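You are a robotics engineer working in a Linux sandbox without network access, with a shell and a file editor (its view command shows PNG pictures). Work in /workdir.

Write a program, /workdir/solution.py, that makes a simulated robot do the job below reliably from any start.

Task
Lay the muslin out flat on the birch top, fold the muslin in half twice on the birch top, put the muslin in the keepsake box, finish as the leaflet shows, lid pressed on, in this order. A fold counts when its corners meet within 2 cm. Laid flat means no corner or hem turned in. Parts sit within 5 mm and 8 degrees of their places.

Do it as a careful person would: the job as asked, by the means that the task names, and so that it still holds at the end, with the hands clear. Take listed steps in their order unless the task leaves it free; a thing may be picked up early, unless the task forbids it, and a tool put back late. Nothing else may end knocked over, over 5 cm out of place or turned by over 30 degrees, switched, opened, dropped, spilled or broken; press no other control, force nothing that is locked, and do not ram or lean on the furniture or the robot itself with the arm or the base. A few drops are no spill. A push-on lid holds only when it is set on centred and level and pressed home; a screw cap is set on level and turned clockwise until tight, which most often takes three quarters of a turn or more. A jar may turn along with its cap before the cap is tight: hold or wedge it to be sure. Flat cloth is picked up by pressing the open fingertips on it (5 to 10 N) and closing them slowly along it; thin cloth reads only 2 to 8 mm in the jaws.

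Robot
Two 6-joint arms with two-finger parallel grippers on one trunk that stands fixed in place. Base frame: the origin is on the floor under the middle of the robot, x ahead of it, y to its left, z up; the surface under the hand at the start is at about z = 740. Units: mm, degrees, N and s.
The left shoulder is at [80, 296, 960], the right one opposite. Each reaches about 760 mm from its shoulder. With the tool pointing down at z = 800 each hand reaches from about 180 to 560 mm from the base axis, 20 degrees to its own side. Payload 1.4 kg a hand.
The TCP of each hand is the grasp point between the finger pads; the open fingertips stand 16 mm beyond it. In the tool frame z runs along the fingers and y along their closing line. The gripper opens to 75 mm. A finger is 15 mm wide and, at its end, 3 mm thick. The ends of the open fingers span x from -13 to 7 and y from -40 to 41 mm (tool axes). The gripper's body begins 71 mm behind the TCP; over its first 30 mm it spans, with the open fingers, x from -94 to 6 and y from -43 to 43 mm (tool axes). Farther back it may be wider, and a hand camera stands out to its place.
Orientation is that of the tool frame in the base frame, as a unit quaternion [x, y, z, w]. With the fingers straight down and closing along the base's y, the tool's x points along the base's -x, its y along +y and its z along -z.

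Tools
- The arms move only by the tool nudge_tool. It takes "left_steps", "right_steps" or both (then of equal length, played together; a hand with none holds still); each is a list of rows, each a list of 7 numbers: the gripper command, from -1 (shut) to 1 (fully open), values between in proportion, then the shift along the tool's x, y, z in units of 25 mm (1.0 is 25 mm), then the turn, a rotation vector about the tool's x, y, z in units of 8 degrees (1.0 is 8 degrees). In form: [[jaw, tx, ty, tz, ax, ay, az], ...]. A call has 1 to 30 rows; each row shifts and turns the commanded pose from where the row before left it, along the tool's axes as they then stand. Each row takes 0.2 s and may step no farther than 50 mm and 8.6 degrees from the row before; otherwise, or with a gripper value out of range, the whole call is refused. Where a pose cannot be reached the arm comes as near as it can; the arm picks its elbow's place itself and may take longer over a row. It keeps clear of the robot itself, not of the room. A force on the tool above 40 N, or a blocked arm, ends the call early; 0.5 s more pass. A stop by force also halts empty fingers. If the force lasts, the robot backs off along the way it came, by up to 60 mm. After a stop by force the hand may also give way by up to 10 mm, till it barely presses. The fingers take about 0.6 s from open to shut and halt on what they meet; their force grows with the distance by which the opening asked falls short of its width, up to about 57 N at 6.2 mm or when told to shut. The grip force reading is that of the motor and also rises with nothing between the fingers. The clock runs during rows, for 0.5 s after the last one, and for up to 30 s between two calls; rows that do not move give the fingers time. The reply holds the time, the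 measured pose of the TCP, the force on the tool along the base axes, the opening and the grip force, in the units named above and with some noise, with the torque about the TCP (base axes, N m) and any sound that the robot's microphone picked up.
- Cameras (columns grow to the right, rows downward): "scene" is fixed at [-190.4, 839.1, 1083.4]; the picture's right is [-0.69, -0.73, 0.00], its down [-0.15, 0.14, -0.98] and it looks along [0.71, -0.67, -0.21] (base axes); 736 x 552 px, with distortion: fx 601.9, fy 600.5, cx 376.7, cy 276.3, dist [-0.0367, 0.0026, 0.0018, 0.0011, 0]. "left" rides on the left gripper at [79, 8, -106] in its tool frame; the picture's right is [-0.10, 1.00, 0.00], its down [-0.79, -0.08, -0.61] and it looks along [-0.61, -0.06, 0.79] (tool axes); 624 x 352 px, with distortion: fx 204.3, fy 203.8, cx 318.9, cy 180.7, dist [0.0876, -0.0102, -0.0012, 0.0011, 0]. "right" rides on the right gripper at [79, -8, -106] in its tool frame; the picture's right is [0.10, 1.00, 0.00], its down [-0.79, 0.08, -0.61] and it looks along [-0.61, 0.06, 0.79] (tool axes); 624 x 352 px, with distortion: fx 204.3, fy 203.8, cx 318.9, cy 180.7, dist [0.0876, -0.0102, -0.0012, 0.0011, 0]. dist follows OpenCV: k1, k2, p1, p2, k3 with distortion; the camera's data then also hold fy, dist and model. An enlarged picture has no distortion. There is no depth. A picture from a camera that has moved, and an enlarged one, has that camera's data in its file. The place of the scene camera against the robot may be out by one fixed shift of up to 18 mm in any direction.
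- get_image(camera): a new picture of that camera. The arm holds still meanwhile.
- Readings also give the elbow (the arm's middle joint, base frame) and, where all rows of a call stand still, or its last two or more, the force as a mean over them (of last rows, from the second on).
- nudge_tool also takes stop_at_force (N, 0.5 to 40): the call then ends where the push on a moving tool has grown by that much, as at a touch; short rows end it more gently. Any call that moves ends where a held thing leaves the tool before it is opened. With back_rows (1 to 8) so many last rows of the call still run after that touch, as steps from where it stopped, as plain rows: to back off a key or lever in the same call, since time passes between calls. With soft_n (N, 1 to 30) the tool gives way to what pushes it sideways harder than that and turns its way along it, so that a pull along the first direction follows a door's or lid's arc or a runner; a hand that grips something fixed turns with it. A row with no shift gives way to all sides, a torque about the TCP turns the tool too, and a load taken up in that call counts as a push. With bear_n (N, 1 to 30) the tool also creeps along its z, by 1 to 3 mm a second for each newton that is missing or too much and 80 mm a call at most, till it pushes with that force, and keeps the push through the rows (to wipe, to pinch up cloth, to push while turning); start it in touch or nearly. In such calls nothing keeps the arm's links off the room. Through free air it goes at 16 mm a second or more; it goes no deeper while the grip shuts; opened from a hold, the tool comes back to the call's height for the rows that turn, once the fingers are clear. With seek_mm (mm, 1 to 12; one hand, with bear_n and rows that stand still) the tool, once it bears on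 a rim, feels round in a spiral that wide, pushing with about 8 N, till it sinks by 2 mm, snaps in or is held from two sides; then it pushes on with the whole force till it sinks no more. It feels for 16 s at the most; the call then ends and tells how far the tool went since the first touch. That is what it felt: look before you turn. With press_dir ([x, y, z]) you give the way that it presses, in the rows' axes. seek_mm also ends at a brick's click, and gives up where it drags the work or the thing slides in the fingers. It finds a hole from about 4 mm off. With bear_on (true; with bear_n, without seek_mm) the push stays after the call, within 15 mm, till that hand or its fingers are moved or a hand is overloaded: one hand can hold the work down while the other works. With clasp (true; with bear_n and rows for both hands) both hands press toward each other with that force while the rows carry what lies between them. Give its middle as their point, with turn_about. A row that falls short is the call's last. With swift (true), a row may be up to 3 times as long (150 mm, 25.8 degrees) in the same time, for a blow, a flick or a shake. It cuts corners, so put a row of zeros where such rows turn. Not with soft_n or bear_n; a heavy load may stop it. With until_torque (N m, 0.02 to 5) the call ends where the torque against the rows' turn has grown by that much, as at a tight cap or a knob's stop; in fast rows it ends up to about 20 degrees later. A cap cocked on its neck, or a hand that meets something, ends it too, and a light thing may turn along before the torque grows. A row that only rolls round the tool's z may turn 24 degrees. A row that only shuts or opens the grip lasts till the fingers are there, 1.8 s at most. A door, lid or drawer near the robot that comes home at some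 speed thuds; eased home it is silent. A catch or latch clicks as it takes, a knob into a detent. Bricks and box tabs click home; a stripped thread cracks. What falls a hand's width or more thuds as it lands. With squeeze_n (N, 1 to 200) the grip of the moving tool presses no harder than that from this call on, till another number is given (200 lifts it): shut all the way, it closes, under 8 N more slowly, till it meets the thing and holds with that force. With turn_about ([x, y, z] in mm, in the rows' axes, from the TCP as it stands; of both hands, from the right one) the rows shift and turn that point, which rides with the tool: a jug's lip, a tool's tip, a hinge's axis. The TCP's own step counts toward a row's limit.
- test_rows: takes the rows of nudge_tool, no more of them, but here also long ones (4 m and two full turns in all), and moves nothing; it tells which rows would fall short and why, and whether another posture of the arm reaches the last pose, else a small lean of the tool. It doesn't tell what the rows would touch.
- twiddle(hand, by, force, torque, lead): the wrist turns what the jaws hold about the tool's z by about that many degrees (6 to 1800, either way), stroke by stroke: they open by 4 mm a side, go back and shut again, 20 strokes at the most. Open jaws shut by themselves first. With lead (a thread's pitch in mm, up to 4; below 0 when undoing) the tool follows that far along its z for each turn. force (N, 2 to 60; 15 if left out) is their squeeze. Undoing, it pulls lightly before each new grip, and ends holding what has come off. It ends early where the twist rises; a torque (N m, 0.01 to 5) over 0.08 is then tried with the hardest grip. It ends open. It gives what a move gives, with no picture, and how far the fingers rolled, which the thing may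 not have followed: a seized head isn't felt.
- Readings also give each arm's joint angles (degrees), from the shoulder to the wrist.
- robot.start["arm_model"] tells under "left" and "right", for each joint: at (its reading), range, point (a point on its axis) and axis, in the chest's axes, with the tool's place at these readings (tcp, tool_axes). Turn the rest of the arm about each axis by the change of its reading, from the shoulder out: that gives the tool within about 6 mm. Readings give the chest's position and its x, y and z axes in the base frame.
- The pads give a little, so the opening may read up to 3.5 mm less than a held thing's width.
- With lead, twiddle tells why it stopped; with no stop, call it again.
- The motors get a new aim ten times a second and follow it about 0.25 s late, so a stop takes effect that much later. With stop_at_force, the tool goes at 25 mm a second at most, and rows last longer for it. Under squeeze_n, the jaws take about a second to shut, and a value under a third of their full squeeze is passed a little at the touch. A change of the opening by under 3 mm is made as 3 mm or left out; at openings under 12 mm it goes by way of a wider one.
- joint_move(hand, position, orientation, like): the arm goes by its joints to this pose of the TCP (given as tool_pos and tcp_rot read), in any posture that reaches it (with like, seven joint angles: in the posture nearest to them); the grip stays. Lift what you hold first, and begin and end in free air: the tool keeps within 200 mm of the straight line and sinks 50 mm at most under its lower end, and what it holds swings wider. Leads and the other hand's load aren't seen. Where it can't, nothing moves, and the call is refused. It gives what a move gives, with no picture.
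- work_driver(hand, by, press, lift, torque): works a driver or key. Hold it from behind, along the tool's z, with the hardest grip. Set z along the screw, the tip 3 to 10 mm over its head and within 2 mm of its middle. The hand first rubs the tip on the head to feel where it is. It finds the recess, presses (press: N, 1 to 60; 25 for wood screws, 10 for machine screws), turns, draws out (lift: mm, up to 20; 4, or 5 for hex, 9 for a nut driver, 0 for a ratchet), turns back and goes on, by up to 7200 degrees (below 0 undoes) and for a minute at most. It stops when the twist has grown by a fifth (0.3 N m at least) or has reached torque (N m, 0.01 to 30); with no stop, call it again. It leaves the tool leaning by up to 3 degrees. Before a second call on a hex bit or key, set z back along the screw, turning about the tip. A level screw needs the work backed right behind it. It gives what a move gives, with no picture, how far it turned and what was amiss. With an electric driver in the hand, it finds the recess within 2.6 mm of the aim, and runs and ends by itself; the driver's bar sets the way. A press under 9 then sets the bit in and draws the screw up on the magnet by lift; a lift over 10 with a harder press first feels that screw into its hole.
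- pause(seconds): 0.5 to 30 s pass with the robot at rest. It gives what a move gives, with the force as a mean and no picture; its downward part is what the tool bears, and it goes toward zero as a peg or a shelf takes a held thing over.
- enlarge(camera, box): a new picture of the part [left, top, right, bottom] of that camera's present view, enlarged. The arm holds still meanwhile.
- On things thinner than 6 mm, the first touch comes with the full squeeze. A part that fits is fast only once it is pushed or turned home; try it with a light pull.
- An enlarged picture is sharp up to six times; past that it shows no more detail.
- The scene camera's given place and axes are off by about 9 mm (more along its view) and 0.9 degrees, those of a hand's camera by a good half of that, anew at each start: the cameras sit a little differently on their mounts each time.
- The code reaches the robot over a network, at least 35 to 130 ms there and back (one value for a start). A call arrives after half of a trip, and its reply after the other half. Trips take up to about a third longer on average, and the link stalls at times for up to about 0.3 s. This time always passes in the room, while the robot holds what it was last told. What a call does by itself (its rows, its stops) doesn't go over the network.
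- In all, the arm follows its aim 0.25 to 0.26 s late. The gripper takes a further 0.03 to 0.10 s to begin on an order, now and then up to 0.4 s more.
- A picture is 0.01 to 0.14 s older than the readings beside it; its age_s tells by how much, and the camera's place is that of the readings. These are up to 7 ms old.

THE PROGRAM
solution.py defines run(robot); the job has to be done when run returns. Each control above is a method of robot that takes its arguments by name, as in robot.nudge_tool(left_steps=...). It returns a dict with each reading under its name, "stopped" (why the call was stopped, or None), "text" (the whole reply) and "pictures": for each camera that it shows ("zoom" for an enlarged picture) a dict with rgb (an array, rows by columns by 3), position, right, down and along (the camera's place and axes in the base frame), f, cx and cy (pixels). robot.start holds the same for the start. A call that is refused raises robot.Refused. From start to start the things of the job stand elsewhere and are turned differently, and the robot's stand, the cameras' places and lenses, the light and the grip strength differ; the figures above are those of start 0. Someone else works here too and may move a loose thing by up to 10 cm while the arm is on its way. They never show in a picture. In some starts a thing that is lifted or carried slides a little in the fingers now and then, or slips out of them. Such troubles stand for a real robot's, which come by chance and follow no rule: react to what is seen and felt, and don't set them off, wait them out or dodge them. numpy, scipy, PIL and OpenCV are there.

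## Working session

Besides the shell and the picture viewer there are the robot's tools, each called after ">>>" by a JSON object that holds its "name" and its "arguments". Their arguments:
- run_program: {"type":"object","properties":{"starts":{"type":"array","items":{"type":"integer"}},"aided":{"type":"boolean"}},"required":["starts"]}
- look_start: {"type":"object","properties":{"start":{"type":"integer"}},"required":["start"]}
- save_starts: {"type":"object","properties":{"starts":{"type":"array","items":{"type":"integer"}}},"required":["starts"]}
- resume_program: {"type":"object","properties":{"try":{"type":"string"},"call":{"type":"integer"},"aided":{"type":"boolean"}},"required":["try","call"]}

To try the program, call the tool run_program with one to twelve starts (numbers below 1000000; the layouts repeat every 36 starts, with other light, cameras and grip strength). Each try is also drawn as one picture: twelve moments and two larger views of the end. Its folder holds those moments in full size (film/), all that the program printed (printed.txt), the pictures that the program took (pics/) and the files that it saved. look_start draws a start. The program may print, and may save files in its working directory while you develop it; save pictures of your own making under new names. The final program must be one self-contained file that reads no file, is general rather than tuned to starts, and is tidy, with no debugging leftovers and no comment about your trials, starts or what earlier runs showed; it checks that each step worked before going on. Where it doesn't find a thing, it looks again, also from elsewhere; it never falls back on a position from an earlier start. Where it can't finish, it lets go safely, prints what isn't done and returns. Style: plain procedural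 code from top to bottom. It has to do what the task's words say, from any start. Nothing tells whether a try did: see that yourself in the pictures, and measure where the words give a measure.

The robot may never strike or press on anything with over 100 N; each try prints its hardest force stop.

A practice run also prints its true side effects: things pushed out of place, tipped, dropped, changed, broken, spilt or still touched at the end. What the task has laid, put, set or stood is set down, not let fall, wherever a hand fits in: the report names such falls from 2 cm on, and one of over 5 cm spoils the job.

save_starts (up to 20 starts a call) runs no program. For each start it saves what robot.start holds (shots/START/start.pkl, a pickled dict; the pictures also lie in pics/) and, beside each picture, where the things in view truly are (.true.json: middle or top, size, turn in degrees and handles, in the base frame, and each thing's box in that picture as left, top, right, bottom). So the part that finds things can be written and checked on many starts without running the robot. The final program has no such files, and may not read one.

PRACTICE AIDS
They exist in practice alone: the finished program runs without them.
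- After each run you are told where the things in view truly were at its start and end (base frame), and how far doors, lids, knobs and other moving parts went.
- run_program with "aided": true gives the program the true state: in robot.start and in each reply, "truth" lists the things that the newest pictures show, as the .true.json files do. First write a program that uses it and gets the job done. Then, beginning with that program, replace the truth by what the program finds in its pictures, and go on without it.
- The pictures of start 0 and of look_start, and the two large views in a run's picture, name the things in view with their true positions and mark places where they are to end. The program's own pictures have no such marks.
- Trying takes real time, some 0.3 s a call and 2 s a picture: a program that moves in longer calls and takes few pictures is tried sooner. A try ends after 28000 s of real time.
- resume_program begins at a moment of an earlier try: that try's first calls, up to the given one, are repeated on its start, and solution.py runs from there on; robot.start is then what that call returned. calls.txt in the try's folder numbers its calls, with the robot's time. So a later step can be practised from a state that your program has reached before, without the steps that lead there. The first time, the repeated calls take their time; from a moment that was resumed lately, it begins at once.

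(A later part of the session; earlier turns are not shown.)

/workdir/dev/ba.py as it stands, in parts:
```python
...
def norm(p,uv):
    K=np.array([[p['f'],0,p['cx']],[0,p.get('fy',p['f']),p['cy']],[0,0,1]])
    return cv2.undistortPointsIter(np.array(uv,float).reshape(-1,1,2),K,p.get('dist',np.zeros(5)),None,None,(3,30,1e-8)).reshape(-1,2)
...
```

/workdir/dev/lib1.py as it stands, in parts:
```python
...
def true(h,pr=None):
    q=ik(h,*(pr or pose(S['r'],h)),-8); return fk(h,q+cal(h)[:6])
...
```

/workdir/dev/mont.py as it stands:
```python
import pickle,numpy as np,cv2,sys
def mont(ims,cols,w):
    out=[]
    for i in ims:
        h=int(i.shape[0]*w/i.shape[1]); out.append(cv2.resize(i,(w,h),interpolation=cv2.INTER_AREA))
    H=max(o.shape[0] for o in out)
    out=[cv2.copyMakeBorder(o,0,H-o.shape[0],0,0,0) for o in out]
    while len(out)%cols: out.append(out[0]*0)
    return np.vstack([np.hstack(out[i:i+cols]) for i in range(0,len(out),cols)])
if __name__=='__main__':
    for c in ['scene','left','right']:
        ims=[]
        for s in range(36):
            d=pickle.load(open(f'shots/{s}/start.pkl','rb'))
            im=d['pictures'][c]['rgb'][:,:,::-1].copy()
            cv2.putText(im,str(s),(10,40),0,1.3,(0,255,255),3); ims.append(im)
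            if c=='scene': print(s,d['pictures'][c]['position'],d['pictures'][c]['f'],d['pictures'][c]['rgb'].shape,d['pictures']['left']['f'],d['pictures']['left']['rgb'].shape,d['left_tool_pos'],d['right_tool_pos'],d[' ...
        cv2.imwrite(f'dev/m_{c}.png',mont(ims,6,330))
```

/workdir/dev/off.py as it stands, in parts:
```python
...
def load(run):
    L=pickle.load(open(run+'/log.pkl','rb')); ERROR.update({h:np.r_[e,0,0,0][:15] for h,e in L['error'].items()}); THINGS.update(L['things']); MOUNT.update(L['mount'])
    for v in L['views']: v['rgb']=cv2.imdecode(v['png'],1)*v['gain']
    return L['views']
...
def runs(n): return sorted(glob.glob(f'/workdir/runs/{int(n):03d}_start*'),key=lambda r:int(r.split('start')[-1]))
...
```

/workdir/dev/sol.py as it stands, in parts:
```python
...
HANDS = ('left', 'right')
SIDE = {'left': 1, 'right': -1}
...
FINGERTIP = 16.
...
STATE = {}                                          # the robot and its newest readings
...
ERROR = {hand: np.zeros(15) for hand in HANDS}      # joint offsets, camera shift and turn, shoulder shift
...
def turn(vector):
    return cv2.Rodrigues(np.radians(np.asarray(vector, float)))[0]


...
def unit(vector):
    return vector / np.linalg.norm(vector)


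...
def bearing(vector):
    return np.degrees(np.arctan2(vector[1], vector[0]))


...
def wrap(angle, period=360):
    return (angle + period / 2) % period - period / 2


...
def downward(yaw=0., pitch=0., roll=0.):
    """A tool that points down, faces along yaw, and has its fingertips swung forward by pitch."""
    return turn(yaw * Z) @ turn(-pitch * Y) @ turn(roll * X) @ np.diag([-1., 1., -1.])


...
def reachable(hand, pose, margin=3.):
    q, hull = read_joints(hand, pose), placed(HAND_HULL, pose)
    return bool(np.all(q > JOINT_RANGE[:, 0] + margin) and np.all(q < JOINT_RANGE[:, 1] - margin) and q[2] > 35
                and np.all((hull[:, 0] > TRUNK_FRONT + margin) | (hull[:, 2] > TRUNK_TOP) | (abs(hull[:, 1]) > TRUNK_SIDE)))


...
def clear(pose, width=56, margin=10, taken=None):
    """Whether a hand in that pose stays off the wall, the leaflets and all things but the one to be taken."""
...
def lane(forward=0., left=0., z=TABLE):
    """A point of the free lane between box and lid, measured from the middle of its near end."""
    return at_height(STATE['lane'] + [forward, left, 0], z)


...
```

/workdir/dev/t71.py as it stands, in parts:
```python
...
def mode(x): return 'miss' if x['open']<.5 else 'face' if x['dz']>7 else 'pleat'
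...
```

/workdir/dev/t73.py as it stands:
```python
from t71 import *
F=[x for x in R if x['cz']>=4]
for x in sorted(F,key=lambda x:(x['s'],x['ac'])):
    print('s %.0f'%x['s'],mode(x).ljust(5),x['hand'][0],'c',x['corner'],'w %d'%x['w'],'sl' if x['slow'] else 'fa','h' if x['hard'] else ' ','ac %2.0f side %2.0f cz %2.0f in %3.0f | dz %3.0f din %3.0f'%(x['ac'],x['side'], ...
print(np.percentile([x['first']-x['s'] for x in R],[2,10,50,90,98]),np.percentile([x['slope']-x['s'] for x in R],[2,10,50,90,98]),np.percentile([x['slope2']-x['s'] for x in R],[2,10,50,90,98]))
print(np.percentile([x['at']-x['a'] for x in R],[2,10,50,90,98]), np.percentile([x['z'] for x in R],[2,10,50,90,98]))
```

```bash
cd /workdir/dev; cat t71.py | head -20; cat > t78.py <<'E'
from t71 import *
F=[x for x in R if not x['again'] and 0.3<x['slope']<3 and x['inset']<25]
print(len(F))
for lo,hi in ((0,18),(18,22),(22,26),(26,30),(30,34),(34,50)):
    G=[x for x in F if lo<=x['at']<hi]
    print(lo,hi,len(G),' '.join('%s%s'%(mode(x)[0].upper() if x['cz']>=4 else mode(x)[0],(':%d,%d,%d'%tuple(x['after'])) if 'after' in x else '') for x in G))
E
python3 t78.py | tail -8; cat e64.py | head -60
```

```text
from off import *
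R=[]
for n in sys.argv[1].split(','):
  for r in runs(n):
    for x in pickle.load(open(r+'/log.pkl','rb'))['extra'] or []: R.append(dict(x,run=r))
def mode(x): return 'miss' if x['open']<.5 else 'face' if x['dz']>7 else 'pleat'
def tab(name,key,R):
    print('--',name)
    for k in sorted(set(map(key,R))):
        S=[mode(x) for x in R if key(x)==k]; print('  ',k,len(S),{m:S.count(m) for m in ('face','pleat','miss')})
if __name__=='__main__':
  print(len(R))
  F=[x for x in R if abs(x['inset'])<7 and x['cz']<4]
  print('flat corners',len(F))
  for name,key in dict(s=lambda x:x['s'],slope=lambda x:round(x['slope']/2)*2,a=lambda x:round(x['ac']/5)*5,w=lambda x:x['w'],slow=lambda x:x['slow'],hard=lambda x:x['hard'],hand=lambda x:x['hand'],corner=lambda x:x['corner'],side=lambda x:round(x['side']/5)*5).items(): tab(name,key,F)
  tab('others',lambda x:(abs(x['inset'])>=7,x['cz']>=4),R)
  tab('opening',lambda x:x['open'],R)
RNG = np.random.default_rng()
DBG['extra'] = []
def slope_of(hand, inward):
    y = where(hand)[1][:, 1]
    return np.degrees(np.arcsin(y[2] * np.sign(y @ inward)))
def true_corners(): return np.array(DBG['truth']['muslin']['own_corners'], float)
def draw():
    return dict(s=float(RNG.choice([0, 2, 4, 6])), a=float(RNG.uniform(14, 32)))
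def trial(hands, spots, inward, across, kept=None):
    """spots: the hem's point 14 from the side"""
    par = {h: draw() for h in hands}; width = float(RNG.choice([30, 38, 46])); slow = bool(RNG.integers(2)); hard = bool(RNG.integers(2))
    def pose_for(hand, yaw, pitch):
        if hand not in hands: return kept[hand] if pitch == 8 else None
        if abs(wrap(yaw - bearing(inward) - 90, 180)) > 20: return None
        sign = np.sign(heading(yaw + 90) @ inward)
        return pinch_pose(hand, spots[hand] + (par[hand]['a'] - width / 2) * sign * heading(yaw + 90), yaw, pitch, par[hand]['s'] * sign)
    poses = facing_poses(pose_for, bearing(across))
    if not poses: return None
    poses = {h: poses[h] for h in hands}
    if not kept: move_both({hand: raised(hand, pose, 100) for hand, pose in poses.items()}, jaw=width)
    else: grip(hands, width)
    near = {h: (p[0] + 14 * Z, p[1]) for h, p in poses.items()}
    if not move_both(near, step=25): return None
    home_in(near, 2, 3)
    aims = {hand: aimed(hand) for hand in near}
    press_down(near)
    first = {h: slope_of(h, inward) for h in hands}
    for _ in range(2):
        fix = {}
        for h in hands:
            off = par[h]['s'] - slope_of(h, inward); p, R = aimed(h)
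            fix[h] = at_height(p, where(h)[0][2] - (20 if hard else 11)), turn(off * np.cross(inward, Z)) @ R
        move_both(fix, step=6)
    C = true_corners(); recs = {}
    for h in hands:
        e = ends_at(h); i = np.argmin(distance(C, spots[h])); y = where(h)[1][:, 1]; y = y * np.sign(y @ inward)
        recs[h] = dict(par[h], hand=h, w=width, slow=slow, hard=hard, first=first[h], slope=slope_of(h, inward), corner=int(i), cz=C[i, 2] - 740, again=bool(kept),
                       inset=(C[i] - spots[h]) @ inward, at=(e + y * width / 2 - spots[h]) @ inward, ac=(e + y * width / 2 - C[i]) @ inward, side=abs((e - C[i]) @ across), z=e[2] - 740,
                       pitch=np.degrees(np.arccos(-where(h)[1][2, 2])), x=e[0], n=STATE['n'], aimz=aimed(h)[0][2] - where(h)[0][2])
    close_slowly(near) if slow else grip(near, 0)
    for h in hands: recs[h].update(slope2=slope_of(h, inward), moved=(ends_at(h) + y * width / 2 - spots[h]) @ inward - recs[h]['at'])
    move_both(aims, step=12)
    closeup(hands[0], 45)
    C = true_corners()
    for h in hands:
        r = recs[h]; d = C[r['corner']] - ends_at(h)
        r.update(open=opening(h), dz=d[2], din=d @ inward, view=len(DBG['views']) - 1); DBG['extra'].append(r)
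        say('   TRIAL', {k: round(float(v), 1) if isinstance(v, float) else v for k, v in r.items()})
    return {h: aimed(h) for h in HANDS}, recs
def test_flip(edge):
    found = corners(edge); across = unit(found[1, 'left'][0] - found[1, 'right'][0]); inward = np.cross(Z, across)
    spots = {h: found[1, h][0] - 14 * SIDE[h] * across for h in HANDS}
    hands, kept, last = list(HANDS), None, {}
    for _ in range(3):
        out = trial(hands, spots, inward, across, kept)
        if not out: break
        kept, recs = out; last.update(recs)
        hands = [h for h in HANDS if not holding(h)]
        if not hands: break
        C = true_corners()Traceback (most recent call last):
  File "/workdir/dev/t78.py", line 1, in <module>
    from t71 import *
  File "/workdir/dev/t71.py", line 3, in <module>
    for n in sys.argv[1].split(','):
             ~~~~~~~~^^^
IndexError: list index out of range
```

```bash
cd /workdir/dev; python3 t78.py 122 | tail -8
```

```text
31
0 18 13 M p:46,15,9 m p:9,13,13 p:7,12,8 M F:0,2,6 p:6,0,14 f F:3,5,1 p p:5,3,2 P
18 22 4 p:3,7,12 F p:-1,10,4 P:24,21,16
22 26 6 f:0,1,1 p:45,11,6 F:37,3,2 F p P:17,8,9
26 30 7 F:-2,5,4 m F:-2,5,1 p:17,7,12 F:10,4,1 p:17,5,14 P
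30 34 0 
34 50 0 
```

```bash
cd /workdir/dev; cat > t79.py <<'E'
import pickle,numpy as np
np.set_printoptions(precision=2,suppress=True,linewidth=200)
R=pickle.load(open('rows75.pkl','rb'))
def sup(e,a): return np.min(e@[np.cos(np.radians(a)),np.sin(np.radians(a))]) if len(e) else 99
R=[r for r in R if r['gap']<20 and all(len(e)>5 for e in r['E'])]
T=np.array([r['t'] for r in R])
def feats(r,angs,views): return [sup(r['E'][v][np.linalg.norm(r['E'][v],axis=1)<45],a) for v in views for a in angs]+[1]
for end in (-1,1):
  s=np.array([r['end']==end for r in R])
  for angs,views in (((45,),(0,)),((45,),(1,2)),((45,),(0,1,2)),((20,45,70),(0,)),((20,45,70),(1,2)),((0,20,45,70,90),(0,1,2))):
    A=np.array([feats(r,angs,views) for r in R])[s]; W=np.linalg.lstsq(A,T[s],rcond=None)[0]; e=A@W-T[s]
    print(end,angs,views,'rms',np.sqrt((e**2).mean(0)),'sd',T[s].std(0),'wz',W[:,2] if len(W)<8 else '')
E
python3 t79.py
```

```text
-1 (45,) (0,) rms [6.27 5.31 5.81] sd [7.84 7.15 5.98] wz [0.29 4.63]
-1 (45,) (1, 2) rms [6.18 5.28 5.38] sd [7.84 7.15 5.98] wz [ 0.64 -0.48  4.76]
-1 (45,) (0, 1, 2) rms [6.18 5.23 5.37] sd [7.84 7.15 5.98] wz [-0.28  0.86 -0.43  4.88]
-1 (20, 45, 70) (0,) rms [4.91 4.28 5.8 ] sd [7.84 7.15 5.98] wz [-0.28  0.74 -0.29  4.58]
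-1 (20, 45, 70) (1, 2) rms [4.37 4.12 5.2 ] sd [7.84 7.15 5.98] wz [-0.41  1.48 -0.62  0.91 -2.    0.85  5.62]
-1 (0, 20, 45, 70, 90) (0, 1, 2) rms [4.23 3.8  4.97] sd [7.84 7.15 5.98] wz 
1 (45,) (0,) rms [5.76 3.88 4.47] sd [6.82 5.44 4.48] wz [0.07 4.47]
1 (45,) (1, 2) rms [5.71 3.52 4.34] sd [6.82 5.44 4.48] wz [ 0.27 -0.19  4.48]
1 (45,) (0, 1, 2) rms [5.69 3.5  4.28] sd [6.82 5.44 4.48] wz [-0.76  0.9  -0.08  4.7 ]
1 (20, 45, 70) (0,) rms [5.05 3.38 4.28] sd [6.82 5.44 4.48] wz [-0.89  1.01 -0.18  3.87]
1 (20, 45, 70) (1, 2) rms [4.71 2.95 3.91] sd [6.82 5.44 4.48] wz [-1.49  2.   -0.59  0.7  -1.14  0.49  4.1 ]
1 (0, 20, 45, 70, 90) (0, 1, 2) rms [4.6  2.84 3.69] sd [6.82 5.44 4.48] wz 
```

```bash
cd /workdir/dev; cat > t80.py <<'E'
from off import *
r=runs(123)[0]; load(r); STATE.update(pickle.load(open(r+'/log.pkl','rb'))['state'])
for h in HANDS: ERROR[h][:]=0
print(STATE['lane'])
def pose(ends,inward,lean,yaw,pitch):
    R=turn(-lean*np.cross(Z,inward))@downward(yaw,pitch); return ends-R@[0,0,FINGERTIP],R
for end in (-1,1):
  for hand in HANDS:
    p=lane(160+135*end,135*SIDE[hand]); inward=-unit(np.array([end,SIDE[hand],0.]))
    print(end,hand,p, 'z axis at lean 60',pose(p,inward,60,0,0)[1][:,2])
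    for flip in (-90,90):
      for splay in (-20,0,20):
       for pitch in (-15,0,15):
        inw=turn(splay*Z)@inward; yaw=bearing(inw)+flip
        o=[]
        for r_,z in ((0,4),(2,18),(45,65),(60,85),(80,105)):
            ok=[l for l in range(0,91,5) if reachable(hand,pose(p+r_*inward+z*Z,inw,l,yaw,pitch),4) and clear(pose(p+r_*inward+z*Z,inw,l,yaw,pitch),30)]
            o.append((ok[0],ok[-1]) if ok else None)
        if o[0] and o[2]: print('   ',round(wrap(yaw)),splay,pitch,o)
E
python3 t80.py; python3 t73.py 122 | tail -2
```

```text
[269.8  91.1 740. ]
-1 left [294.8 226.1 740. ] z axis at lean 60 [ 0.6 -0.6 -0.5]
    -135 0 0 [(0, 0), (0, 5), (0, 40), (0, 45), (0, 50)]
    -115 20 -15 [(0, 15), (0, 15), (0, 50), (0, 55), (0, 65)]
    -115 20 0 [(0, 15), (0, 15), (0, 40), (0, 45), (0, 50)]
    -115 20 15 [(0, 20), (0, 20), (0, 40), (0, 45), (0, 50)]
    25 -20 -15 [(0, 85), (0, 85), (0, 85), (0, 85), (0, 80)]
    25 -20 0 [(0, 30), (0, 35), (0, 85), (0, 80), (0, 80)]
    25 -20 15 [(0, 0), (0, 5), (0, 55), (0, 70), (0, 75)]
    45 0 -15 [(0, 45), (0, 45), (0, 80), (0, 80), (0, 80)]
    45 0 0 [(0, 30), (0, 30), (0, 60), (0, 70), (0, 70)]
    45 0 15 [(0, 20), (0, 20), (0, 45), (0, 50), (0, 55)]
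    65 20 -15 [(0, 40), (0, 40), (0, 60), (0, 65), (0, 65)]
    65 20 0 [(0, 30), (0, 30), (0, 45), (0, 45), (0, 55)]
    65 20 15 [(0, 25), (0, 25), (0, 40), (0, 45), (0, 50)]
-1 right [294.8 -43.9 740. ] z axis at lean 60 [ 0.6  0.6 -0.5]
    -65 -20 -15 [(0, 10), (0, 35), (0, 60), (0, 65), (0, 70)]
    -65 -20 0 [(0, 35), (0, 35), (0, 60), (0, 65), (0, 70)]
    -65 -20 15 [(0, 0), (0, 0), (0, 70), (0, 75), (0, 75)]
    -45 0 -15 [(0, 10), (0, 35), (0, 65), (0, 70), (0, 75)]
    -45 0 0 [(0, 30), (0, 30), (0, 60), (0, 65), (0, 70)]
    -45 0 15 [(0, 20), (0, 20), (0, 50), (0, 65), (0, 70)]
    -25 20 -15 [(0, 30), (0, 40), (0, 75), (0, 80), (0, 80)]
    -25 20 0 [(0, 30), (0, 35), (0, 70), (0, 70), (0, 75)]
    -25 20 15 [(0, 0), (0, 5), (0, 55), (0, 65), (0, 70)]
    115 -20 -15 [(0, 15), (0, 15), (0, 80), (0, 80), (0, 80)]
    115 -20 0 [(0, 15), (0, 15), (0, 70), (0, 75), (0, 75)]
    115 -20 15 [(0, 20), (0, 20), (0, 55), (0, 70), (0, 70)]
    135 0 0 [(0, 0), (0, 5), (0, 45), (0, 65), (0, 70)]
    135 0 15 [(0, 15), (0, 15), (0, 60), (0, 65), (0, 70)]
    155 20 15 [(0, 30), (0, 30), (0, 70), (0, 70), (0, 75)]
1 left [564.8 226.1 740. ] z axis at lean 60 [-0.6 -0.6 -0.5]
    -65 -20 15 [(0, 5), (0, 5), (0, 10), (0, 10), (0, 15)]
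    -45 0 15 [(0, 10), (0, 10), (0, 15), (0, 20), (0, 25)]
    -25 20 15 [(0, 20), (0, 20), (0, 35), (0, 45), (0, 50)]
1 right [564.8 -43.9 740. ] z axis at lean 60 [-0.6  0.6 -0.5]
[-2.5 -2.1 -0.8 -0.2  0.2] [-0.5 -0.3 -0.1  0.2  0.4] [-1.9 -1.2 -0.1  0.5  0.7]
[-11.6  -8.7  -3.6  -1.2   0.5] [-3.  -1.7  0.   2.4  4. ]
```

```bash
cd /workdir; ls runs/121_start33 runs/121_start33/film | head -40; grep -v look runs/121_start33/out.txt | tail -22 | cut -c1-220; python3 - <<'E'
import json
for s in (0,33,15,5):
  T={}
  for c in ['scene','left','right']:
    for t in json.load(open(f'/workdir/shots/{s}/pics/000_{c}.true.json'))['things']: T.setdefault(t['name'],t)
  print(s,[(k,v.get('centre') or v.get('top'),v.get('size'),v.get('yaw')) for k,v in T.items() if 'keepsake lid' not in k and k not in('little tray','tooth tin','toy brick','muslin')])
E
```

```text
runs/121_start33:
calls.txt
film
film.png
log.pkl
out.txt
pics
printed.txt
solution.py

runs/121_start33/film:
00_0s.png
01_17s.png
02_41s.png
03_62s.png
04_79s.png
05_101s.png
06_122s.png
07_154s.png
08_181s.png
09_213s.png
10_266s.png
11_304s.png
[196 t241] MARK flat
[215 t264]   pinch False [(60.2, 0.1), (60.2, 0.0)] (array([392., 238., 757.]), -88, 8) (array([394.,   2., 757.]), 88, 8)
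[215 t264]   fold_once -> False
[218 t266]    area 0.92 size [256.7 279.6] gaps [11.  6.  8.  4.] off
[218 t266] MEET once [267. 371. 241. 241. 340. 256.]
[226 t280]   pinch True [(2.2, 11.2), (1.9, 50.5)] (array([410., 238., 757.]), -93, 8) (array([390.,  -1., 757.]), 83, 8)
[230 t288]   fold_once -> True
[233 t290]    area 0.50 size [138.  291.8] gaps [-1.  5.  7. 10.] off
[233 t290] MEET once [270. 291.  36.  22. 234. 255.]
[233 t290] MARK strip
[234 t293]    off [  10.2 -347.6   29.5] [138.  291.8]
[238 t298] watch muslin (407,249,4) (405,-21,4) (398,-42,1) (409,213,7) 0.49 757.0 {}
[238 t298] MEET watch [270. 291.  36.  22. 234. 255.]
[238 t298]   fold_again -> False
[238 t298] MEET twice [270. 291.  36.  22. 234. 255.]
[238 t298] MARK twice
[238 t298]   stow_muslin -> False [26]
[242 t303]   stowed -> False
[242 t303] in muslin (407,249,4) (405,-21,4) (398,-42,1) (409,213,7) 0.49 757.0 {}
[242 t303] MEET stowed [270. 291.  36.  22. 234. 255.]
[242 t303] MARK stowed
[242 t303] end; real 476
0 [('birch top', [536.0, -5.0, 740.0], [970.0, 612.0], -90.0), ('keepsake box inside', [375.0, 315.0, 744.0], [200.0, 200.0], -90.0), ('room light switch', [300.0, -483.0, 1150.0], None, None), ('keepsake box', [375.0, 315.0, 775.0], [208.0, 208.0, 70.0], -90.0), ('lid board', [434.0, -245.0, 743.0], [270.0, 320.0, 6.0], -98.0)]
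33 [('birch top', [436.0, -5.0, 740.0], [970.0, 612.0], -90.0), ('keepsake box inside', [275.0, 315.0, 744.0], [200.0, 200.0], -90.0), ('keepsake box', [275.0, 315.0, 775.0], [208.0, 208.0, 70.0], -90.0), ('lid board', [338.0, -264.0, 743.0], [270.0, 320.0, 6.0], -90.0), ('pink baby t-shirt', [641.0, 88.0, 770.0], None, None), ('leaflet', [641.0, -280.0, 873.0], [420.0, 193.0, 265.0], -90.0)]
15 [('birch top', [486.0, -5.0, 740.0], [970.0, 612.0], -90.0), ('keepsake box inside', [325.0, 315.0, 744.0], [200.0, 200.0], -90.0), ('room light switch', [250.0, -483.0, 1150.0], None, None), ('keepsake box', [325.0, 315.0, 775.0], [208.0, 208.0, 70.0], -90.0), ('lid board', [393.0, -274.0, 743.0], [270.0, 320.0, 6.0], -87.0), ('pink baby t-shirt', [691.0, 88.0, 770.0], None, None), ('leaflet', [696.0, -280.0, 873.0], [420.0, 193.0, 265.0], -91.0)]
5 [('birch top', [536.0, -105.0, 740.0], [970.0, 612.0], -90.0), ('keepsake box inside', [375.0, 215.0, 744.0], [200.0, 200.0], -90.0), ('keepsake box', [375.0, 215.0, 775.0], [208.0, 208.0, 70.0], -90.0), ('lid board', [455.0, -361.0, 743.0], [270.0, 320.0, 6.0], -92.0)]
```

```bash
cd /workdir; for s in 0 6 1 2; do echo == $s; sed -n '/MARK strip/,$p' runs/121_start$s/out.txt | cut -c1-230 | head -42; done
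```

```text
== 0
[238 t296] MARK strip
[239 t299]    off [ -78.6 -326.1   22. ] [135. 279.]
[254 t336]    dragged -90 25 [-2.4  3.1 -0.7] [0.9 0.6 0.1] slopes [ 0.3  0.1  0.9  1.4  0.7  0.1 -0.  -0.1 -0.   0.  -0.3]
[259 t342] watch muslin (347,545,8) (371,274,18) (368,293,11) (342,543,5) 0.48 760.0 {}
[259 t342] MEET watch [272. 253.   6.  20. 271. 251.]
[259 t342]    off [  6.4 -13.1  13.9] [137.9 278.7]
[265 t352]    dragged -80 17 [-0.6 -0.2 -0.5] [0.1 0.2 0.4] slopes [ 0.3 -0.2 -0.2]
[270 t358] watch muslin (330,567,-1) (396,304,18) (391,322,11) (327,564,-4) 0.46 760.0 {}
[270 t358] MEET watch [272. 253.   5.  20. 270. 251.]
[270 t358]    off [2.8 1.7 5.4] [138.  272.7]
[272 t360]    end 1 15 21 [np.float64(0.08673752475142749), np.float64(18.226691313635452)] at [269.1 528.8 740. ]
[280 t366]    took 0.0 [-0.1 -1.3  1.4] (65, np.float64(16.354770367298272), 10, -50)
[280 t366] took muslin (330,567,-1) (396,304,18) (391,322,11) (327,564,-4) 0.46 760.0 {}
[287 t376] watch muslin (330,567,-1) (396,304,18) (391,322,11) (327,564,-4) 0.46 760.0 {}
[287 t376] MEET watch [272. 253.   5.  20. 270. 251.]
[287 t376]    off [3.1 2.  5.2] [137.9 273.5]
[289 t378]    end 1 15 20 [np.float64(-0.6085630747479769), np.float64(17.077076430870843)] at [269.6 529.8 740. ]
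[297 t384]    took 0.0 [-0.2  0.4  1.5] (65, np.float64(16.52065900303998), 10, -50)
[297 t384] took muslin (330,567,-1) (396,304,18) (391,322,11) (327,564,-4) 0.46 760.0 {}
[304 t394] watch muslin (330,567,-1) (396,304,18) (391,322,11) (327,564,-4) 0.46 760.0 {}
[304 t394] MEET watch [272. 253.   5.  20. 270. 251.]
[304 t394]    off [3.1 1.9 5.1] [137.9 273.7]
[306 t396]    end 1 15 20 [np.float64(-0.6380341501641169), np.float64(17.102218293909655)] at [269.6 529.7 740. ]
[316 t404]    took 0.0 [ 1.2 -0.5  3.5] (65, np.float64(16.512936149920904), 10, -50)
[316 t404] took muslin (330,567,-1) (396,304,18) (391,322,11) (327,564,-4) 0.46 760.0 {}
[323 t413] watch muslin (330,567,-1) (396,304,18) (391,322,11) (327,564,-4) 0.46 760.0 {}
[323 t413] MEET watch [272. 253.   5.  20. 270. 251.]
[323 t413]   fold_again -> False
[323 t413] MEET twice [272. 253.   5.  20. 270. 251.]
[323 t413] MARK twice
[323 t413]   stow_muslin -> False [22]
[327 t418]   stowed -> False
[327 t418] in muslin (330,567,-1) (396,304,18) (391,322,11) (327,564,-4) 0.46 760.0 {}
[327 t418] MEET stowed [272. 253.   5.  20. 270. 251.]
[327 t418] MARK stowed
[327 t418] end; real 616
== 6
[338 t444] MARK strip
[339 t447]    off [ -73.4 -323.9   21.1] [139.3 282.2]
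[355 t484]    dragged -85 24 [-1.9  1.5  1.3] [ 0.1  0.7 -0.3] slopes [ 0.1  0.1  0.9  1.3  0.6 -0.2 -0.7 -0.4 -0.4 -0.6 -0.4]
[360 t490] watch muslin (360,532,6) (356,263,1) (354,252,1) (358,526,4) 0.49 754.0 {}
[360 t490] MEET watch [269. 280.   7.  11. 263. 274.]
[360 t490]    off [ 17.4 -23.1  22. ] [138. 285.]
[367 t502]    dragged -80 25 [-5.9 -0.1  0.9] [ 0.5  1.  -0.5] slopes [-0.3 -0.3 -0.2]
[372 t508] watch muslin (330,560,2) (391,302,1) (390,282,1) (333,552,2) 0.48 755.0 {}
[372 t508] MEET watch [265. 284.   9.  20. 257. 276.]
[372 t508]    off [2.7 0.5 8.1] [137.6 284.1]
[374 t511]    end 1 15 20 [np.float64(-0.2551427453963413), np.float64(17.370437090351032)] at [265.8 529.4 740. ]
[382 t517]    took 0.0 [0.9 0.5 2.8] (65, np.float64(14.836133864919193), 10, -50)
[382 t517] took muslin (330,560,2) (391,302,1) (390,282,1) (333,552,2) 0.48 755.0 {}
[389 t527] watch muslin (330,560,2) (391,302,1) (390,282,1) (333,552,2) 0.48 755.0 {}
[389 t527] MEET watch [265. 284.   9.  20. 257. 276.]
[389 t527]    off [2.3 0.3 7.9] [137.6 283.9]
[396 t537]    dragged -75 11 [-5.6  2.   1. ] [ 0.4  0.8 -0.3] slopes [-0.5 -0.7]
[401 t544] watch muslin (325,569,-11) (406,318,1) (407,299,1) (328,561,-7) 0.47 755.0 {}
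[401 t544] MEET watch [264. 282.   9.  19. 255. 274.]
[401 t544]    off [-0.5 -0.   3.1] [137.9 274.6]
[403 t546]    end 1 16 21 [np.float64(-1.6793852562548182), np.float64(22.298473370455696)] at [266.8 528.  740. ]
[412 t553]    took 0.0 [1.4 1.5 2.1] (65, np.float64(19.40330823926405), 10, -50)
[412 t553] took muslin (325,569,-11) (406,318,1) (407,299,1) (328,561,-7) 0.47 755.0 {}
[419 t563] watch muslin (325,569,-11) (406,318,1) (407,299,1) (328,561,-7) 0.47 755.0 {}
[419 t563] MEET watch [264. 282.   9.  19. 255. 274.]
[419 t563]    off [-0.3  0.5  3.1] [138.3 275.5]
[421 t565]    end 1 15 21 [np.float64(-0.6912852885610761), np.float64(21.575272491038525)] at [265.7 528.6 740. ]
[429 t571]    took 0.0 [ 0.3 -1.3  2. ] (65, np.float64(19.606657706412307), 10, -50)
[429 t571] took muslin (325,569,-11) (406,318,1) (407,299,1) (328,561,-7) 0.47 755.0 {}
[436 t581] watch muslin (325,569,-11) (406,318,1) (407,299,1) (328,561,-7) 0.47 755.0 {}
[436 t581] MEET watch [264. 282.   9.  19. 255. 274.]
[436 t581]   fold_again -> False
[436 t581] MEET twice [264. 282.   9.  19. 255. 274.]
[436 t581] MARK twice
[436 t581]   stow_muslin -> False [22]
[440 t586]   stowed -> False
[440 t586] in muslin (325,569,-11) (406,318,1) (407,299,1) (328,561,-7) 0.47 755.0 {}
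[440 t586] MEET stowed [264. 282.   9.  19. 255. 274.]
[440 t586] MARK stowed
[440 t586] end; real 859
== 1
== 2
[172 t207] MARK strip
[173 t210]    off [ -67.7 -323.5   23.3] [136.7 280.9]
[188 t245]    dragged -90 26 [-2.4  3.6  0.6] [0.7 0.7 0.5] slopes [ 0.   0.   1.2  1.4  1.1 -0.3 -0.2 -0.3 -0.1 -0.4 -0.2]
[193 t252] watch muslin (330,559,4) (414,299,4) (400,287,3) (331,553,2) 0.51 761.0 {}
[193 t252] MEET watch [273. 281.   6.  18. 267. 275.]
[193 t252]    off [-1.5 -3.7  4.4] [139.4 283.8]
[195 t254]    end 1 16 21 [np.float64(-3.7764177426846572), np.float64(5.771577257065376)] at [270.8 537.2 740. ]
[203 t259]    took 1.7 [-0.7 -0.6  0.8] (65, np.float64(15.933152618170254), 10, -50)
[203 t259] took muslin (330,560,4) (413,302,5) (400,290,3) (330,554,2) 0.5 761.0 {}
[204 t264] mid muslin (383,333,70) (413,302,5) (400,290,3) (385,347,68) 0.3 827.0 {}
[205 t264]    end -1 15 22 [np.float64(0.2699138954887488), np.float64(1.2885687882848964)] at [345.7 274.8 740. ]
[209 t266] down muslin (405,291,8) (414,302,3) (400,290,1) (407,305,16) 0.26 775.0 {}
[212 t266]    ends [265.6 541.7 740. ] [345.6 276.1 740. ] lap [-0.7 19.6  0. ] start [269.5 525.6 740. ] final [340.8 295.2 764.1] yaw 15.933152618170254
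[218 t275] watch muslin (406,294,2) (414,302,1) (400,290,1) (405,310,4) 0.27 771.0 {}
[218 t275] MEET watch [11.  7. 16. 18. 12. 21.]
[218 t275]   fold_again -> (array([145.8, 143.9]), array([5., 3., 4., 8.]))
[218 t275] MEET twice [11.  7. 16. 18. 12. 21.]
[218 t275] MARK twice
[218 t275] ERR twice [[-2, -5, 0], [8, 1, -1], [-8, -7, -1], [2, 11, 2]]
[218 t275]    off [  13.9 -310.6  141.6] [145.8 143.9]
[234 t304]    dragged -105 145 [-0.8  6.5  3.1] [-1.3 -1.2  0.6] slopes [-0.1 -0.1  0.5  1.5  1.5  0.2  0.1  0.1 -0.2 -0.5 -0.6 -3.1]
[239 t311] watch muslin (323,524,3) (321,529,1) (335,516,1) (257,518,3) 0.28 765.0 {}
[239 t311] MEET watch [ 6. 15. 66. 19. 65. 78.]
[239 t311]    off [ 58.2 -43.   44.4] [151.5 148.8]
[240 t311]   !! nudge_tool ['left hand out of reach, approached as far as the arm can: row 15 (row 15: joint 6 at its end (1 is at the shoulder); short by 4.0 mm and 5.0 degrees)'] ['draw_muslin', 'drag_muslin', 'move', '<genexpr>
[250 t327]    dragged -80 47 [-3.8 -3.5  1.2] [-0.1 -0.6  1. ] slopes [ 0.1 -0.3  0.1  0.4  0.8]
[255 t333] watch muslin (275,527,0) (271,530,-3) (291,530,1) (229,486,2) 0.28 764.0 {}
[255 t333] MEET watch [ 6. 16. 62. 20. 61. 76.]
[255 t333]    off [ 2.  -6.7  2.6] [156.5 150.2]
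[263 t340]    took 2.0 [-0.  -5.   8.8] (55, np.float64(19.35727691650392), 10, -50)
[263 t340] took muslin (278,521,16) (275,521,17) (295,524,12) (229,491,5) 0.27 763.0 {}
[264 t342] hung muslin (298,452,263) (295,452,265) (313,459,259) (261,385,28) 0.12 1005.0 {}
[267 t349] laid muslin (484,612,52) (480,610,53) (495,623,50) (539,461,9) 0.24 798.0 {}
[272 t352]   stow_muslin -> True [np.float64(15.933152618170254)]
[276 t357]   stowed -> False
[276 t357] in muslin (478,624,7) (472,627,6) (489,636,6) (538,462,8) 0.25 798.0 {}
[276 t357] MEET stowed [  7.  16. 173.  19. 178. 181.]
[276 t357] MARK stowed
[276 t357] end; real 593
```

```bash
cd /workdir; for f in runs/11[6-9]_start*/out.txt runs/12[01]_start*/out.txt; do if grep -q 'MEET twice\|twice' $f; then echo == $f; sed -n '/MEET twice/,$p' $f | grep 'MEET twice\|dragged\|MEET watch\|MEET stowed\| off \|took [0-9]' | cut -c1-200 | head -12; fi; done 2>/dev/null | head -90
```

```text
== runs/116_start1/out.txt
== runs/117_start35/out.txt
== runs/118_start3/out.txt
== runs/119_start2/out.txt
== runs/120_start35/out.txt
[384 t470] MEET twice [18. 15.  9.  5. 21. 20.]
[384 t470]    off [-35.   -6.8 138.6] [143.7 154.6]
[396 t494]    dragged -110 142 [9.1 9.5 2.2] [ 0.2 -2.   0.2] slopes [-0.4 -0.3  0.4  1.2  0.  -0.9 -2.8]
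[401 t502] MEET watch [79. 75. 83.  6. 18. 15.]
[405 t506] MEET stowed [79. 75. 83.  6. 18. 15.]
== runs/121_start0/out.txt
[323 t413] MEET twice [272. 253.   5.  20. 270. 251.]
[327 t418] MEET stowed [272. 253.   5.  20. 270. 251.]
== runs/121_start15/out.txt
[362 t459] MEET twice [154. 158. 147.   4.  39.  41.]
[366 t464] MEET stowed [154. 158. 147.   4.  39.  41.]
== runs/121_start2/out.txt
[218 t275] MEET twice [11.  7. 16. 18. 12. 21.]
[218 t275]    off [  13.9 -310.6  141.6] [145.8 143.9]
[234 t304]    dragged -105 145 [-0.8  6.5  3.1] [-1.3 -1.2  0.6] slopes [-0.1 -0.1  0.5  1.5  1.5  0.2  0.1  0.1 -0.2 -0.5 -0.6 -3.1]
[239 t311] MEET watch [ 6. 15. 66. 19. 65. 78.]
[239 t311]    off [ 58.2 -43.   44.4] [151.5 148.8]
[250 t327]    dragged -80 47 [-3.8 -3.5  1.2] [-0.1 -0.6  1. ] slopes [ 0.1 -0.3  0.1  0.4  0.8]
[255 t333] MEET watch [ 6. 16. 62. 20. 61. 76.]
[255 t333]    off [ 2.  -6.7  2.6] [156.5 150.2]
[263 t340]    took 2.0 [-0.  -5.   8.8] (55, np.float64(19.35727691650392), 10, -50)
[276 t357] MEET stowed [  7.  16. 173.  19. 178. 181.]
== runs/121_start24/out.txt
[391 t517] MEET twice [65. 20.  9. 62. 62. 11.]
[391 t517]    off [ -59.1 -289.2  138.2] [144. 132.]
[407 t545]    dragged -120 141 [4.3 3.  2.2] [-0.8 -0.9  0.3] slopes [-0.4 -0.6  0.1  0.2  0.  -0.  -0.   0.1 -0.  -0.1 -0.1 -0.5]
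[412 t552] MEET watch [78. 35. 11. 70. 72. 26.]
[412 t552]    off [-10.9   7.4   4.7] [157.  120.4]
[420 t563]    dragged -80 8 [-10.    2.3   0.6] [ 1.1  1.1 -0. ] slopes [-0.4 -0.3]
[425 t570] MEET watch [78. 30. 12. 78. 70. 23.]
[425 t570]    off [-10.3   5.4  -1.5] [151. 124.]
[434 t577]    took 1.3 [1.3 0.7 1.9] (85, np.float64(15.468349456787095), 0, -50)
[447 t595] MEET stowed [126. 204. 131. 180. 104. 110.]
== runs/121_start33/out.txt
[238 t298] MEET twice [270. 291.  36.  22. 234. 255.]
[242 t303] MEET stowed [270. 291.  36.  22. 234. 255.]
== runs/121_start6/out.txt
[436 t581] MEET twice [264. 282.   9.  19. 255. 274.]
[440 t586] MEET stowed [264. 282.   9.  19. 255. 274.]
== runs/121_start8/out.txt
[340 t439] MEET twice [155. 153. 148.  14.  20.  18.]
[344 t444] MEET stowed [155. 153. 148.  14.  20.  18.]
```

```bash
cd /workdir; for s in 15 8 24; do echo == $s; sed -n '/MARK strip/,/MEET twice/p' runs/121_start$s/out.txt | grep -v 'MEET watch' | cut -c1-200 | head -24; done; grep -h 'MEET\|twist\|drag' runs/11[6-9]_start*/out.txt | cut -c1-150 | head -50
```

```text
== 15
[303 t374] MARK strip
[304 t377]    off [ -40.6 -339.6   22. ] [138.  280.5]
[321 t414]    dragged -90 25 [-1.4 -2.5 -3. ] [-1.   0.1  0. ] slopes [-0.1 -0.   1.3  2.7  1.5  0.5 -0.4 -0.7 -0.7 -1.1 -0.7]
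[326 t421] watch muslin (274,556,-7) (372,308,10) (373,305,12) (278,546,14) 0.5 754.0 {}
[326 t421]    off [-9.7 -8.7  0.6] [138.3 276.1]
[332 t430]    dragged -60 1 [-1.6 -4.6 -1.5] [-0.7  0.1  0.2] slopes [-0.4 -0.5]
[337 t436] watch muslin (277,561,-9) (374,314,10) (374,310,12) (279,552,13) 0.49 753.0 {}
[337 t436]    off [-3.4 -5.6  0.9] [138.8 274.5]
[339 t438]    end 1 15 21 [np.float64(1.8289277602832215), np.float64(10.075397514948493)] at [213.9 529.6 740. ]
[347 t443]    took 1.4 [ 0.8 -0.8  1. ] (65, np.float64(20.85602963045164), 10, -50)
[347 t443] took muslin (277,561,-10) (374,314,10) (374,310,12) (280,552,13) 0.49 753.0 {}
[348 t448] mid muslin (336,506,1) (374,313,10) (374,310,12) (313,346,38) 0.37 825.0 {}
[349 t448]    end -1 15 20 [np.float64(0.4548997890680866), np.float64(0.4691630043954871)] at [307.3 284.5 740. ]
[353 t450] down muslin (366,469,1) (374,313,11) (374,310,13) (337,326,3) 0.34 771.0 {}
[356 t450]    ends [212.  539.7 740. ] [307.6 285.1 740. ] lap [ 0.8 19.8  0. ] start [218.8 524.2 740. ] final [301.9 303.8 764.7] yaw 20.85602963045164
[362 t459] watch muslin (369,467,1) (374,313,11) (374,310,13) (337,324,3) 0.35 766.0 {}
[362 t459]   fold_again -> (array([179.5, 200. ]), array([ 1.,  4., 33., -7.]))
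[362 t459] MEET twice [154. 158. 147.   4.  39.  41.]
== 8
[293 t369] MARK strip
[294 t372]    off [ -73.2 -323.6   22. ] [138. 279.]
[309 t408]    dragged -90 25 [-3.7  3.2  1.9] [0.6 0.9 0.2] slopes [-0.1 -0.   1.3  1.7  0.7 -0.5 -0.5 -0.5 -0.4 -0.4 -0.4]
[314 t414] watch muslin (327,556,4) (412,298,1) (413,302,16) (332,553,0) 0.49 756.0 {}
[314 t414]    off [ 1.1 -4.6  4.6] [137.4 278.3]
[316 t416]    end 1 15 20 [np.float64(-0.5899258285674165), np.float64(8.374739156085514)] at [268.2 536.4 740. ]
[325 t422]    took 1.6 [ 1.  -0.1  2.5] (65, np.float64(17.357248231856758), 10, -50)
[325 t422] took muslin (327,556,3) (412,298,1) (413,302,16) (332,552,1) 0.49 756.0 {}
[326 t427] mid muslin (384,488,3) (412,298,1) (414,302,16) (374,339,54) 0.36 829.0 {}
[327 t427]    end -1 16 20 [np.float64(0.7143083558838725), np.float64(-1.1154651313801787)] at [348.2 280.6 740. ]
[331 t429] down muslin (407,454,1) (412,298,1) (414,301,15) (396,306,8) 0.33 775.0 {}
[334 t429]    ends [265.2 544.2 740. ] [349.2 279.8 740. ] lap [ 1.  19.1  0. ] start [270.9 529.1 740. ] final [345.5 298.1 764.4] yaw 17.357248231856758
[340 t439] watch muslin (409,453,1) (412,298,1) (414,301,15) (397,306,11) 0.33 766.0 {}
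[340 t439]   fold_again -> (array([169.3, 198. ]), array([ 2.,  2., 26., -8.]))
[340 t439] MEET twice [155. 153. 148.  14.  20.  18.]
== 24
[305 t392] MARK strip
[306 t395]    off [ -82.5 -326.3    8.2] [137.  277.9]
[321 t432]    dragged -80 11 [-3.9  4.1 -1.2] [ 0.7  0.5 -0. ] slopes [ 0.2  0.2  1.1  0.3  0.   0.2  0.3 -0.1 -0.   0.1 -0.2]
[326 t439] watch muslin (348,183,1) (309,440,0) (319,457,16) (355,187,1) 0.46 756.0 {}
[326 t439]    off [-13.9  13.    0.4] [138.1 278.4]
[334 t450]    dragged -75 1 [-11.2   4.8  -0.8] [1.2 1.1 0.1] slopes [0.4 0.1]
[339 t456] watch muslin (348,183,1) (311,440,-3) (329,458,2) (355,187,1) 0.46 754.0 {}
[339 t456]    off [-11.6  10.4   1.3] [139.5 278.4]
[347 t467]    dragged -75 3 [-11.    2.9  -1.6] [ 1.6  1.4 -0.2] slopes [0. 0.]
[352 t474] watch muslin (350,185,1) (311,441,-5) (329,459,-2) (357,189,1) 0.46 754.0 {}
[352 t474]    off [-10.4   9.8   0.8] [136.6 273.8]
[358 t483]    dragged -75 2 [-7.9  5.9 -2.3] [1.1 1.5 0.4] slopes [-0.5 -1. ]
[363 t490] watch muslin (358,191,1) (319,447,-6) (338,465,-5) (365,195,1) 0.45 754.0 {}
[363 t490]    off [-0.8  8.5  0.6] [136.4 270.5]
[365 t492]    end 1 17 3 [np.float64(8.00134393909618), np.float64(24.185958227433666)] at [262.2 423.  740. ]
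[375 t499]    took 2.0 [-1.5  0.4  8.2] (75, np.float64(8.238552892304924), 5, -50)
[375 t499] took muslin (357,198,2) (310,451,-17) (326,464,5) (363,204,1) 0.43 761.0 {}
[376 t505] mid muslin (358,201,2) (332,291,42) (354,279,58) (364,207,1) 0.23 830.0 {}
[377 t505]    end -1 15 21 [np.float64(-1.1149228621355576), np.float64(4.855476119201951)] at [296.  189.2 740. ]
[382 t508] down muslin (358,201,1) (340,259,17) (370,216,1) (365,207,1) 0.22 775.0 {}
[385 t508]    ends [262.2 423.  740. ] [294.2 193.8 740. ] lap [-1.5 18.6  0. ] start [262.9 407.3 740. ] final [290.8 211.3 763. ] yaw 8.238552892304924
[391 t517] watch muslin (358,201,1) (341,262,15) (375,212,1) (365,207,1) 0.22 774.0 {}
[391 t517]   fold_again -> (array([144., 132.]), array([ 4., -2.,  1., -3.]))
[391 t517] MEET twice [65. 20.  9. 62. 62. 11.]
[284 t353]   !! nudge_tool ['left hand out of reach, approached as far as the arm can: row 6 (row 6: the arm would meet the other arm; short by 16.0 m
[295 t387]    dragged -90 [  6.5 -13.7   0.4]
[300 t393] MEET watch [235. 241.   2.   8. 233. 240.]
[308 t406]    dragged 0 [13.  -1.6  2. ]
[313 t413] MEET watch [240. 250.   2.  12. 242. 252.]
[320 t425]    dragged -90 [-4.3 -1.3  0.5]
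[325 t432] MEET watch [232. 242.   2.  10. 234. 244.]
[346 t455] MEET watch [19. 14.  9. 13. 13. 15.]
[355 t476]    dragged -90 [11.7 -0.9  3. ]
[360 t482] MEET watch [18. 16. 15. 13.  9. 19.]
[366 t492]    dragged -90 [5.8 3.2 2.1]
[371 t499] MEET watch [18. 16. 22. 13. 10. 22.]
[379 t510]    dragged -90 [2.5 3.1 2.1]
[384 t516] MEET watch [17. 15. 21. 12. 12. 23.]
[405 t540] MEET stowed [27. 20. 29. 15. 31. 36.]
[336 t394]   !! nudge_tool ['left hand out of reach, approached as far as the arm can: row 7 (row 7: the arm would meet the other arm; short by 10.0 m
[347 t428]    dragged -90 [  4.6 -12.4   0.5]
[352 t434] MEET watch [270. 270.   3.   5. 273. 273.]
[361 t453]    dragged -90 [ 3.7 -9.6  1.3]
[366 t459] MEET watch [228. 230.   4.   6. 232. 233.]
[372 t468]    dragged 0 [ 9.3 -0.7  1.3]
[377 t474] MEET watch [216. 215.   4.   5. 219. 218.]
[401 t498] MEET watch [182. 186.  19.   4. 201. 204.]
    drag_muslin(middle, now, goal, yaw - now + spin); spin = 0
  File "solution.py", line 1697, in drag_muslin
    else: raise RuntimeError('no drag')
RuntimeError: no drag
[264 t318]   !! nudge_tool ['left hand out of reach, approached as far as the arm can: row 7 (row 7: the arm would meet the other arm; short by 33.0 m
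[266 t321]   !! nudge_tool ['left hand out of reach, approached as far as the arm can: row 1 (row 1: the arm would meet the other arm; short by 3.0 mm
[268 t323]   !! nudge_tool ['left hand out of reach, approached as far as the arm can: row 1 (row 1: the arm would meet the other arm; short by 5.0 mm
[270 t324]   !! nudge_tool ['left hand out of reach, approached as far as the arm can: row 1 (row 1: the arm would meet the other arm; short by 5.0 mm
[280 t356]    dragged -90 [ 8.7 11.9 65.9]
[285 t363] MEET watch [274. 274.  13.   9. 265. 265.]
[294 t397]    dragged -90 [ 2.3 -8.9  1.3]
[299 t403] MEET watch [273. 274.  12.  10. 265. 266.]
[305 t413]    dragged 0 [ 7.4 -5.7  2.3]
[310 t420] MEET watch [272. 271.  12.   9. 264. 263.]
[333 t444] MEET watch [19. 15. 10.  7. 14. 13.]
[340 t464]    dragged -90 [15.   3.3  4.2]
[345 t471] MEET watch [21. 15. 11.  7. 15. 12.]
[351 t480]    dragged -90 [-2.4  6.4  2.4]
[356 t487] MEET watch [23. 18. 13.  8. 15. 11.]
[376 t509] MEET stowed [31. 15. 10. 20. 21. 10.]
[241 t285]   !! nudge_tool ['left hand out of reach, approached as far as the arm can: row 7 (row 7: the arm would meet the other arm; short by 20.0 m
[252 t319]    dragged -90 [  6.  -10.3   0.6]
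[257 t325] MEET watch [268. 270.   5.  16. 266. 269.]
[264 t338]    dragged 0 [14.5 -3.4  2.3]
[269 t345] MEET watch [255. 259.   5.  16. 255. 259.]
[275 t355]    dragged 0 [10.3 -4.3  2. ]
[280 t361] MEET watch [258. 262.   5.  16. 258. 263.]
```

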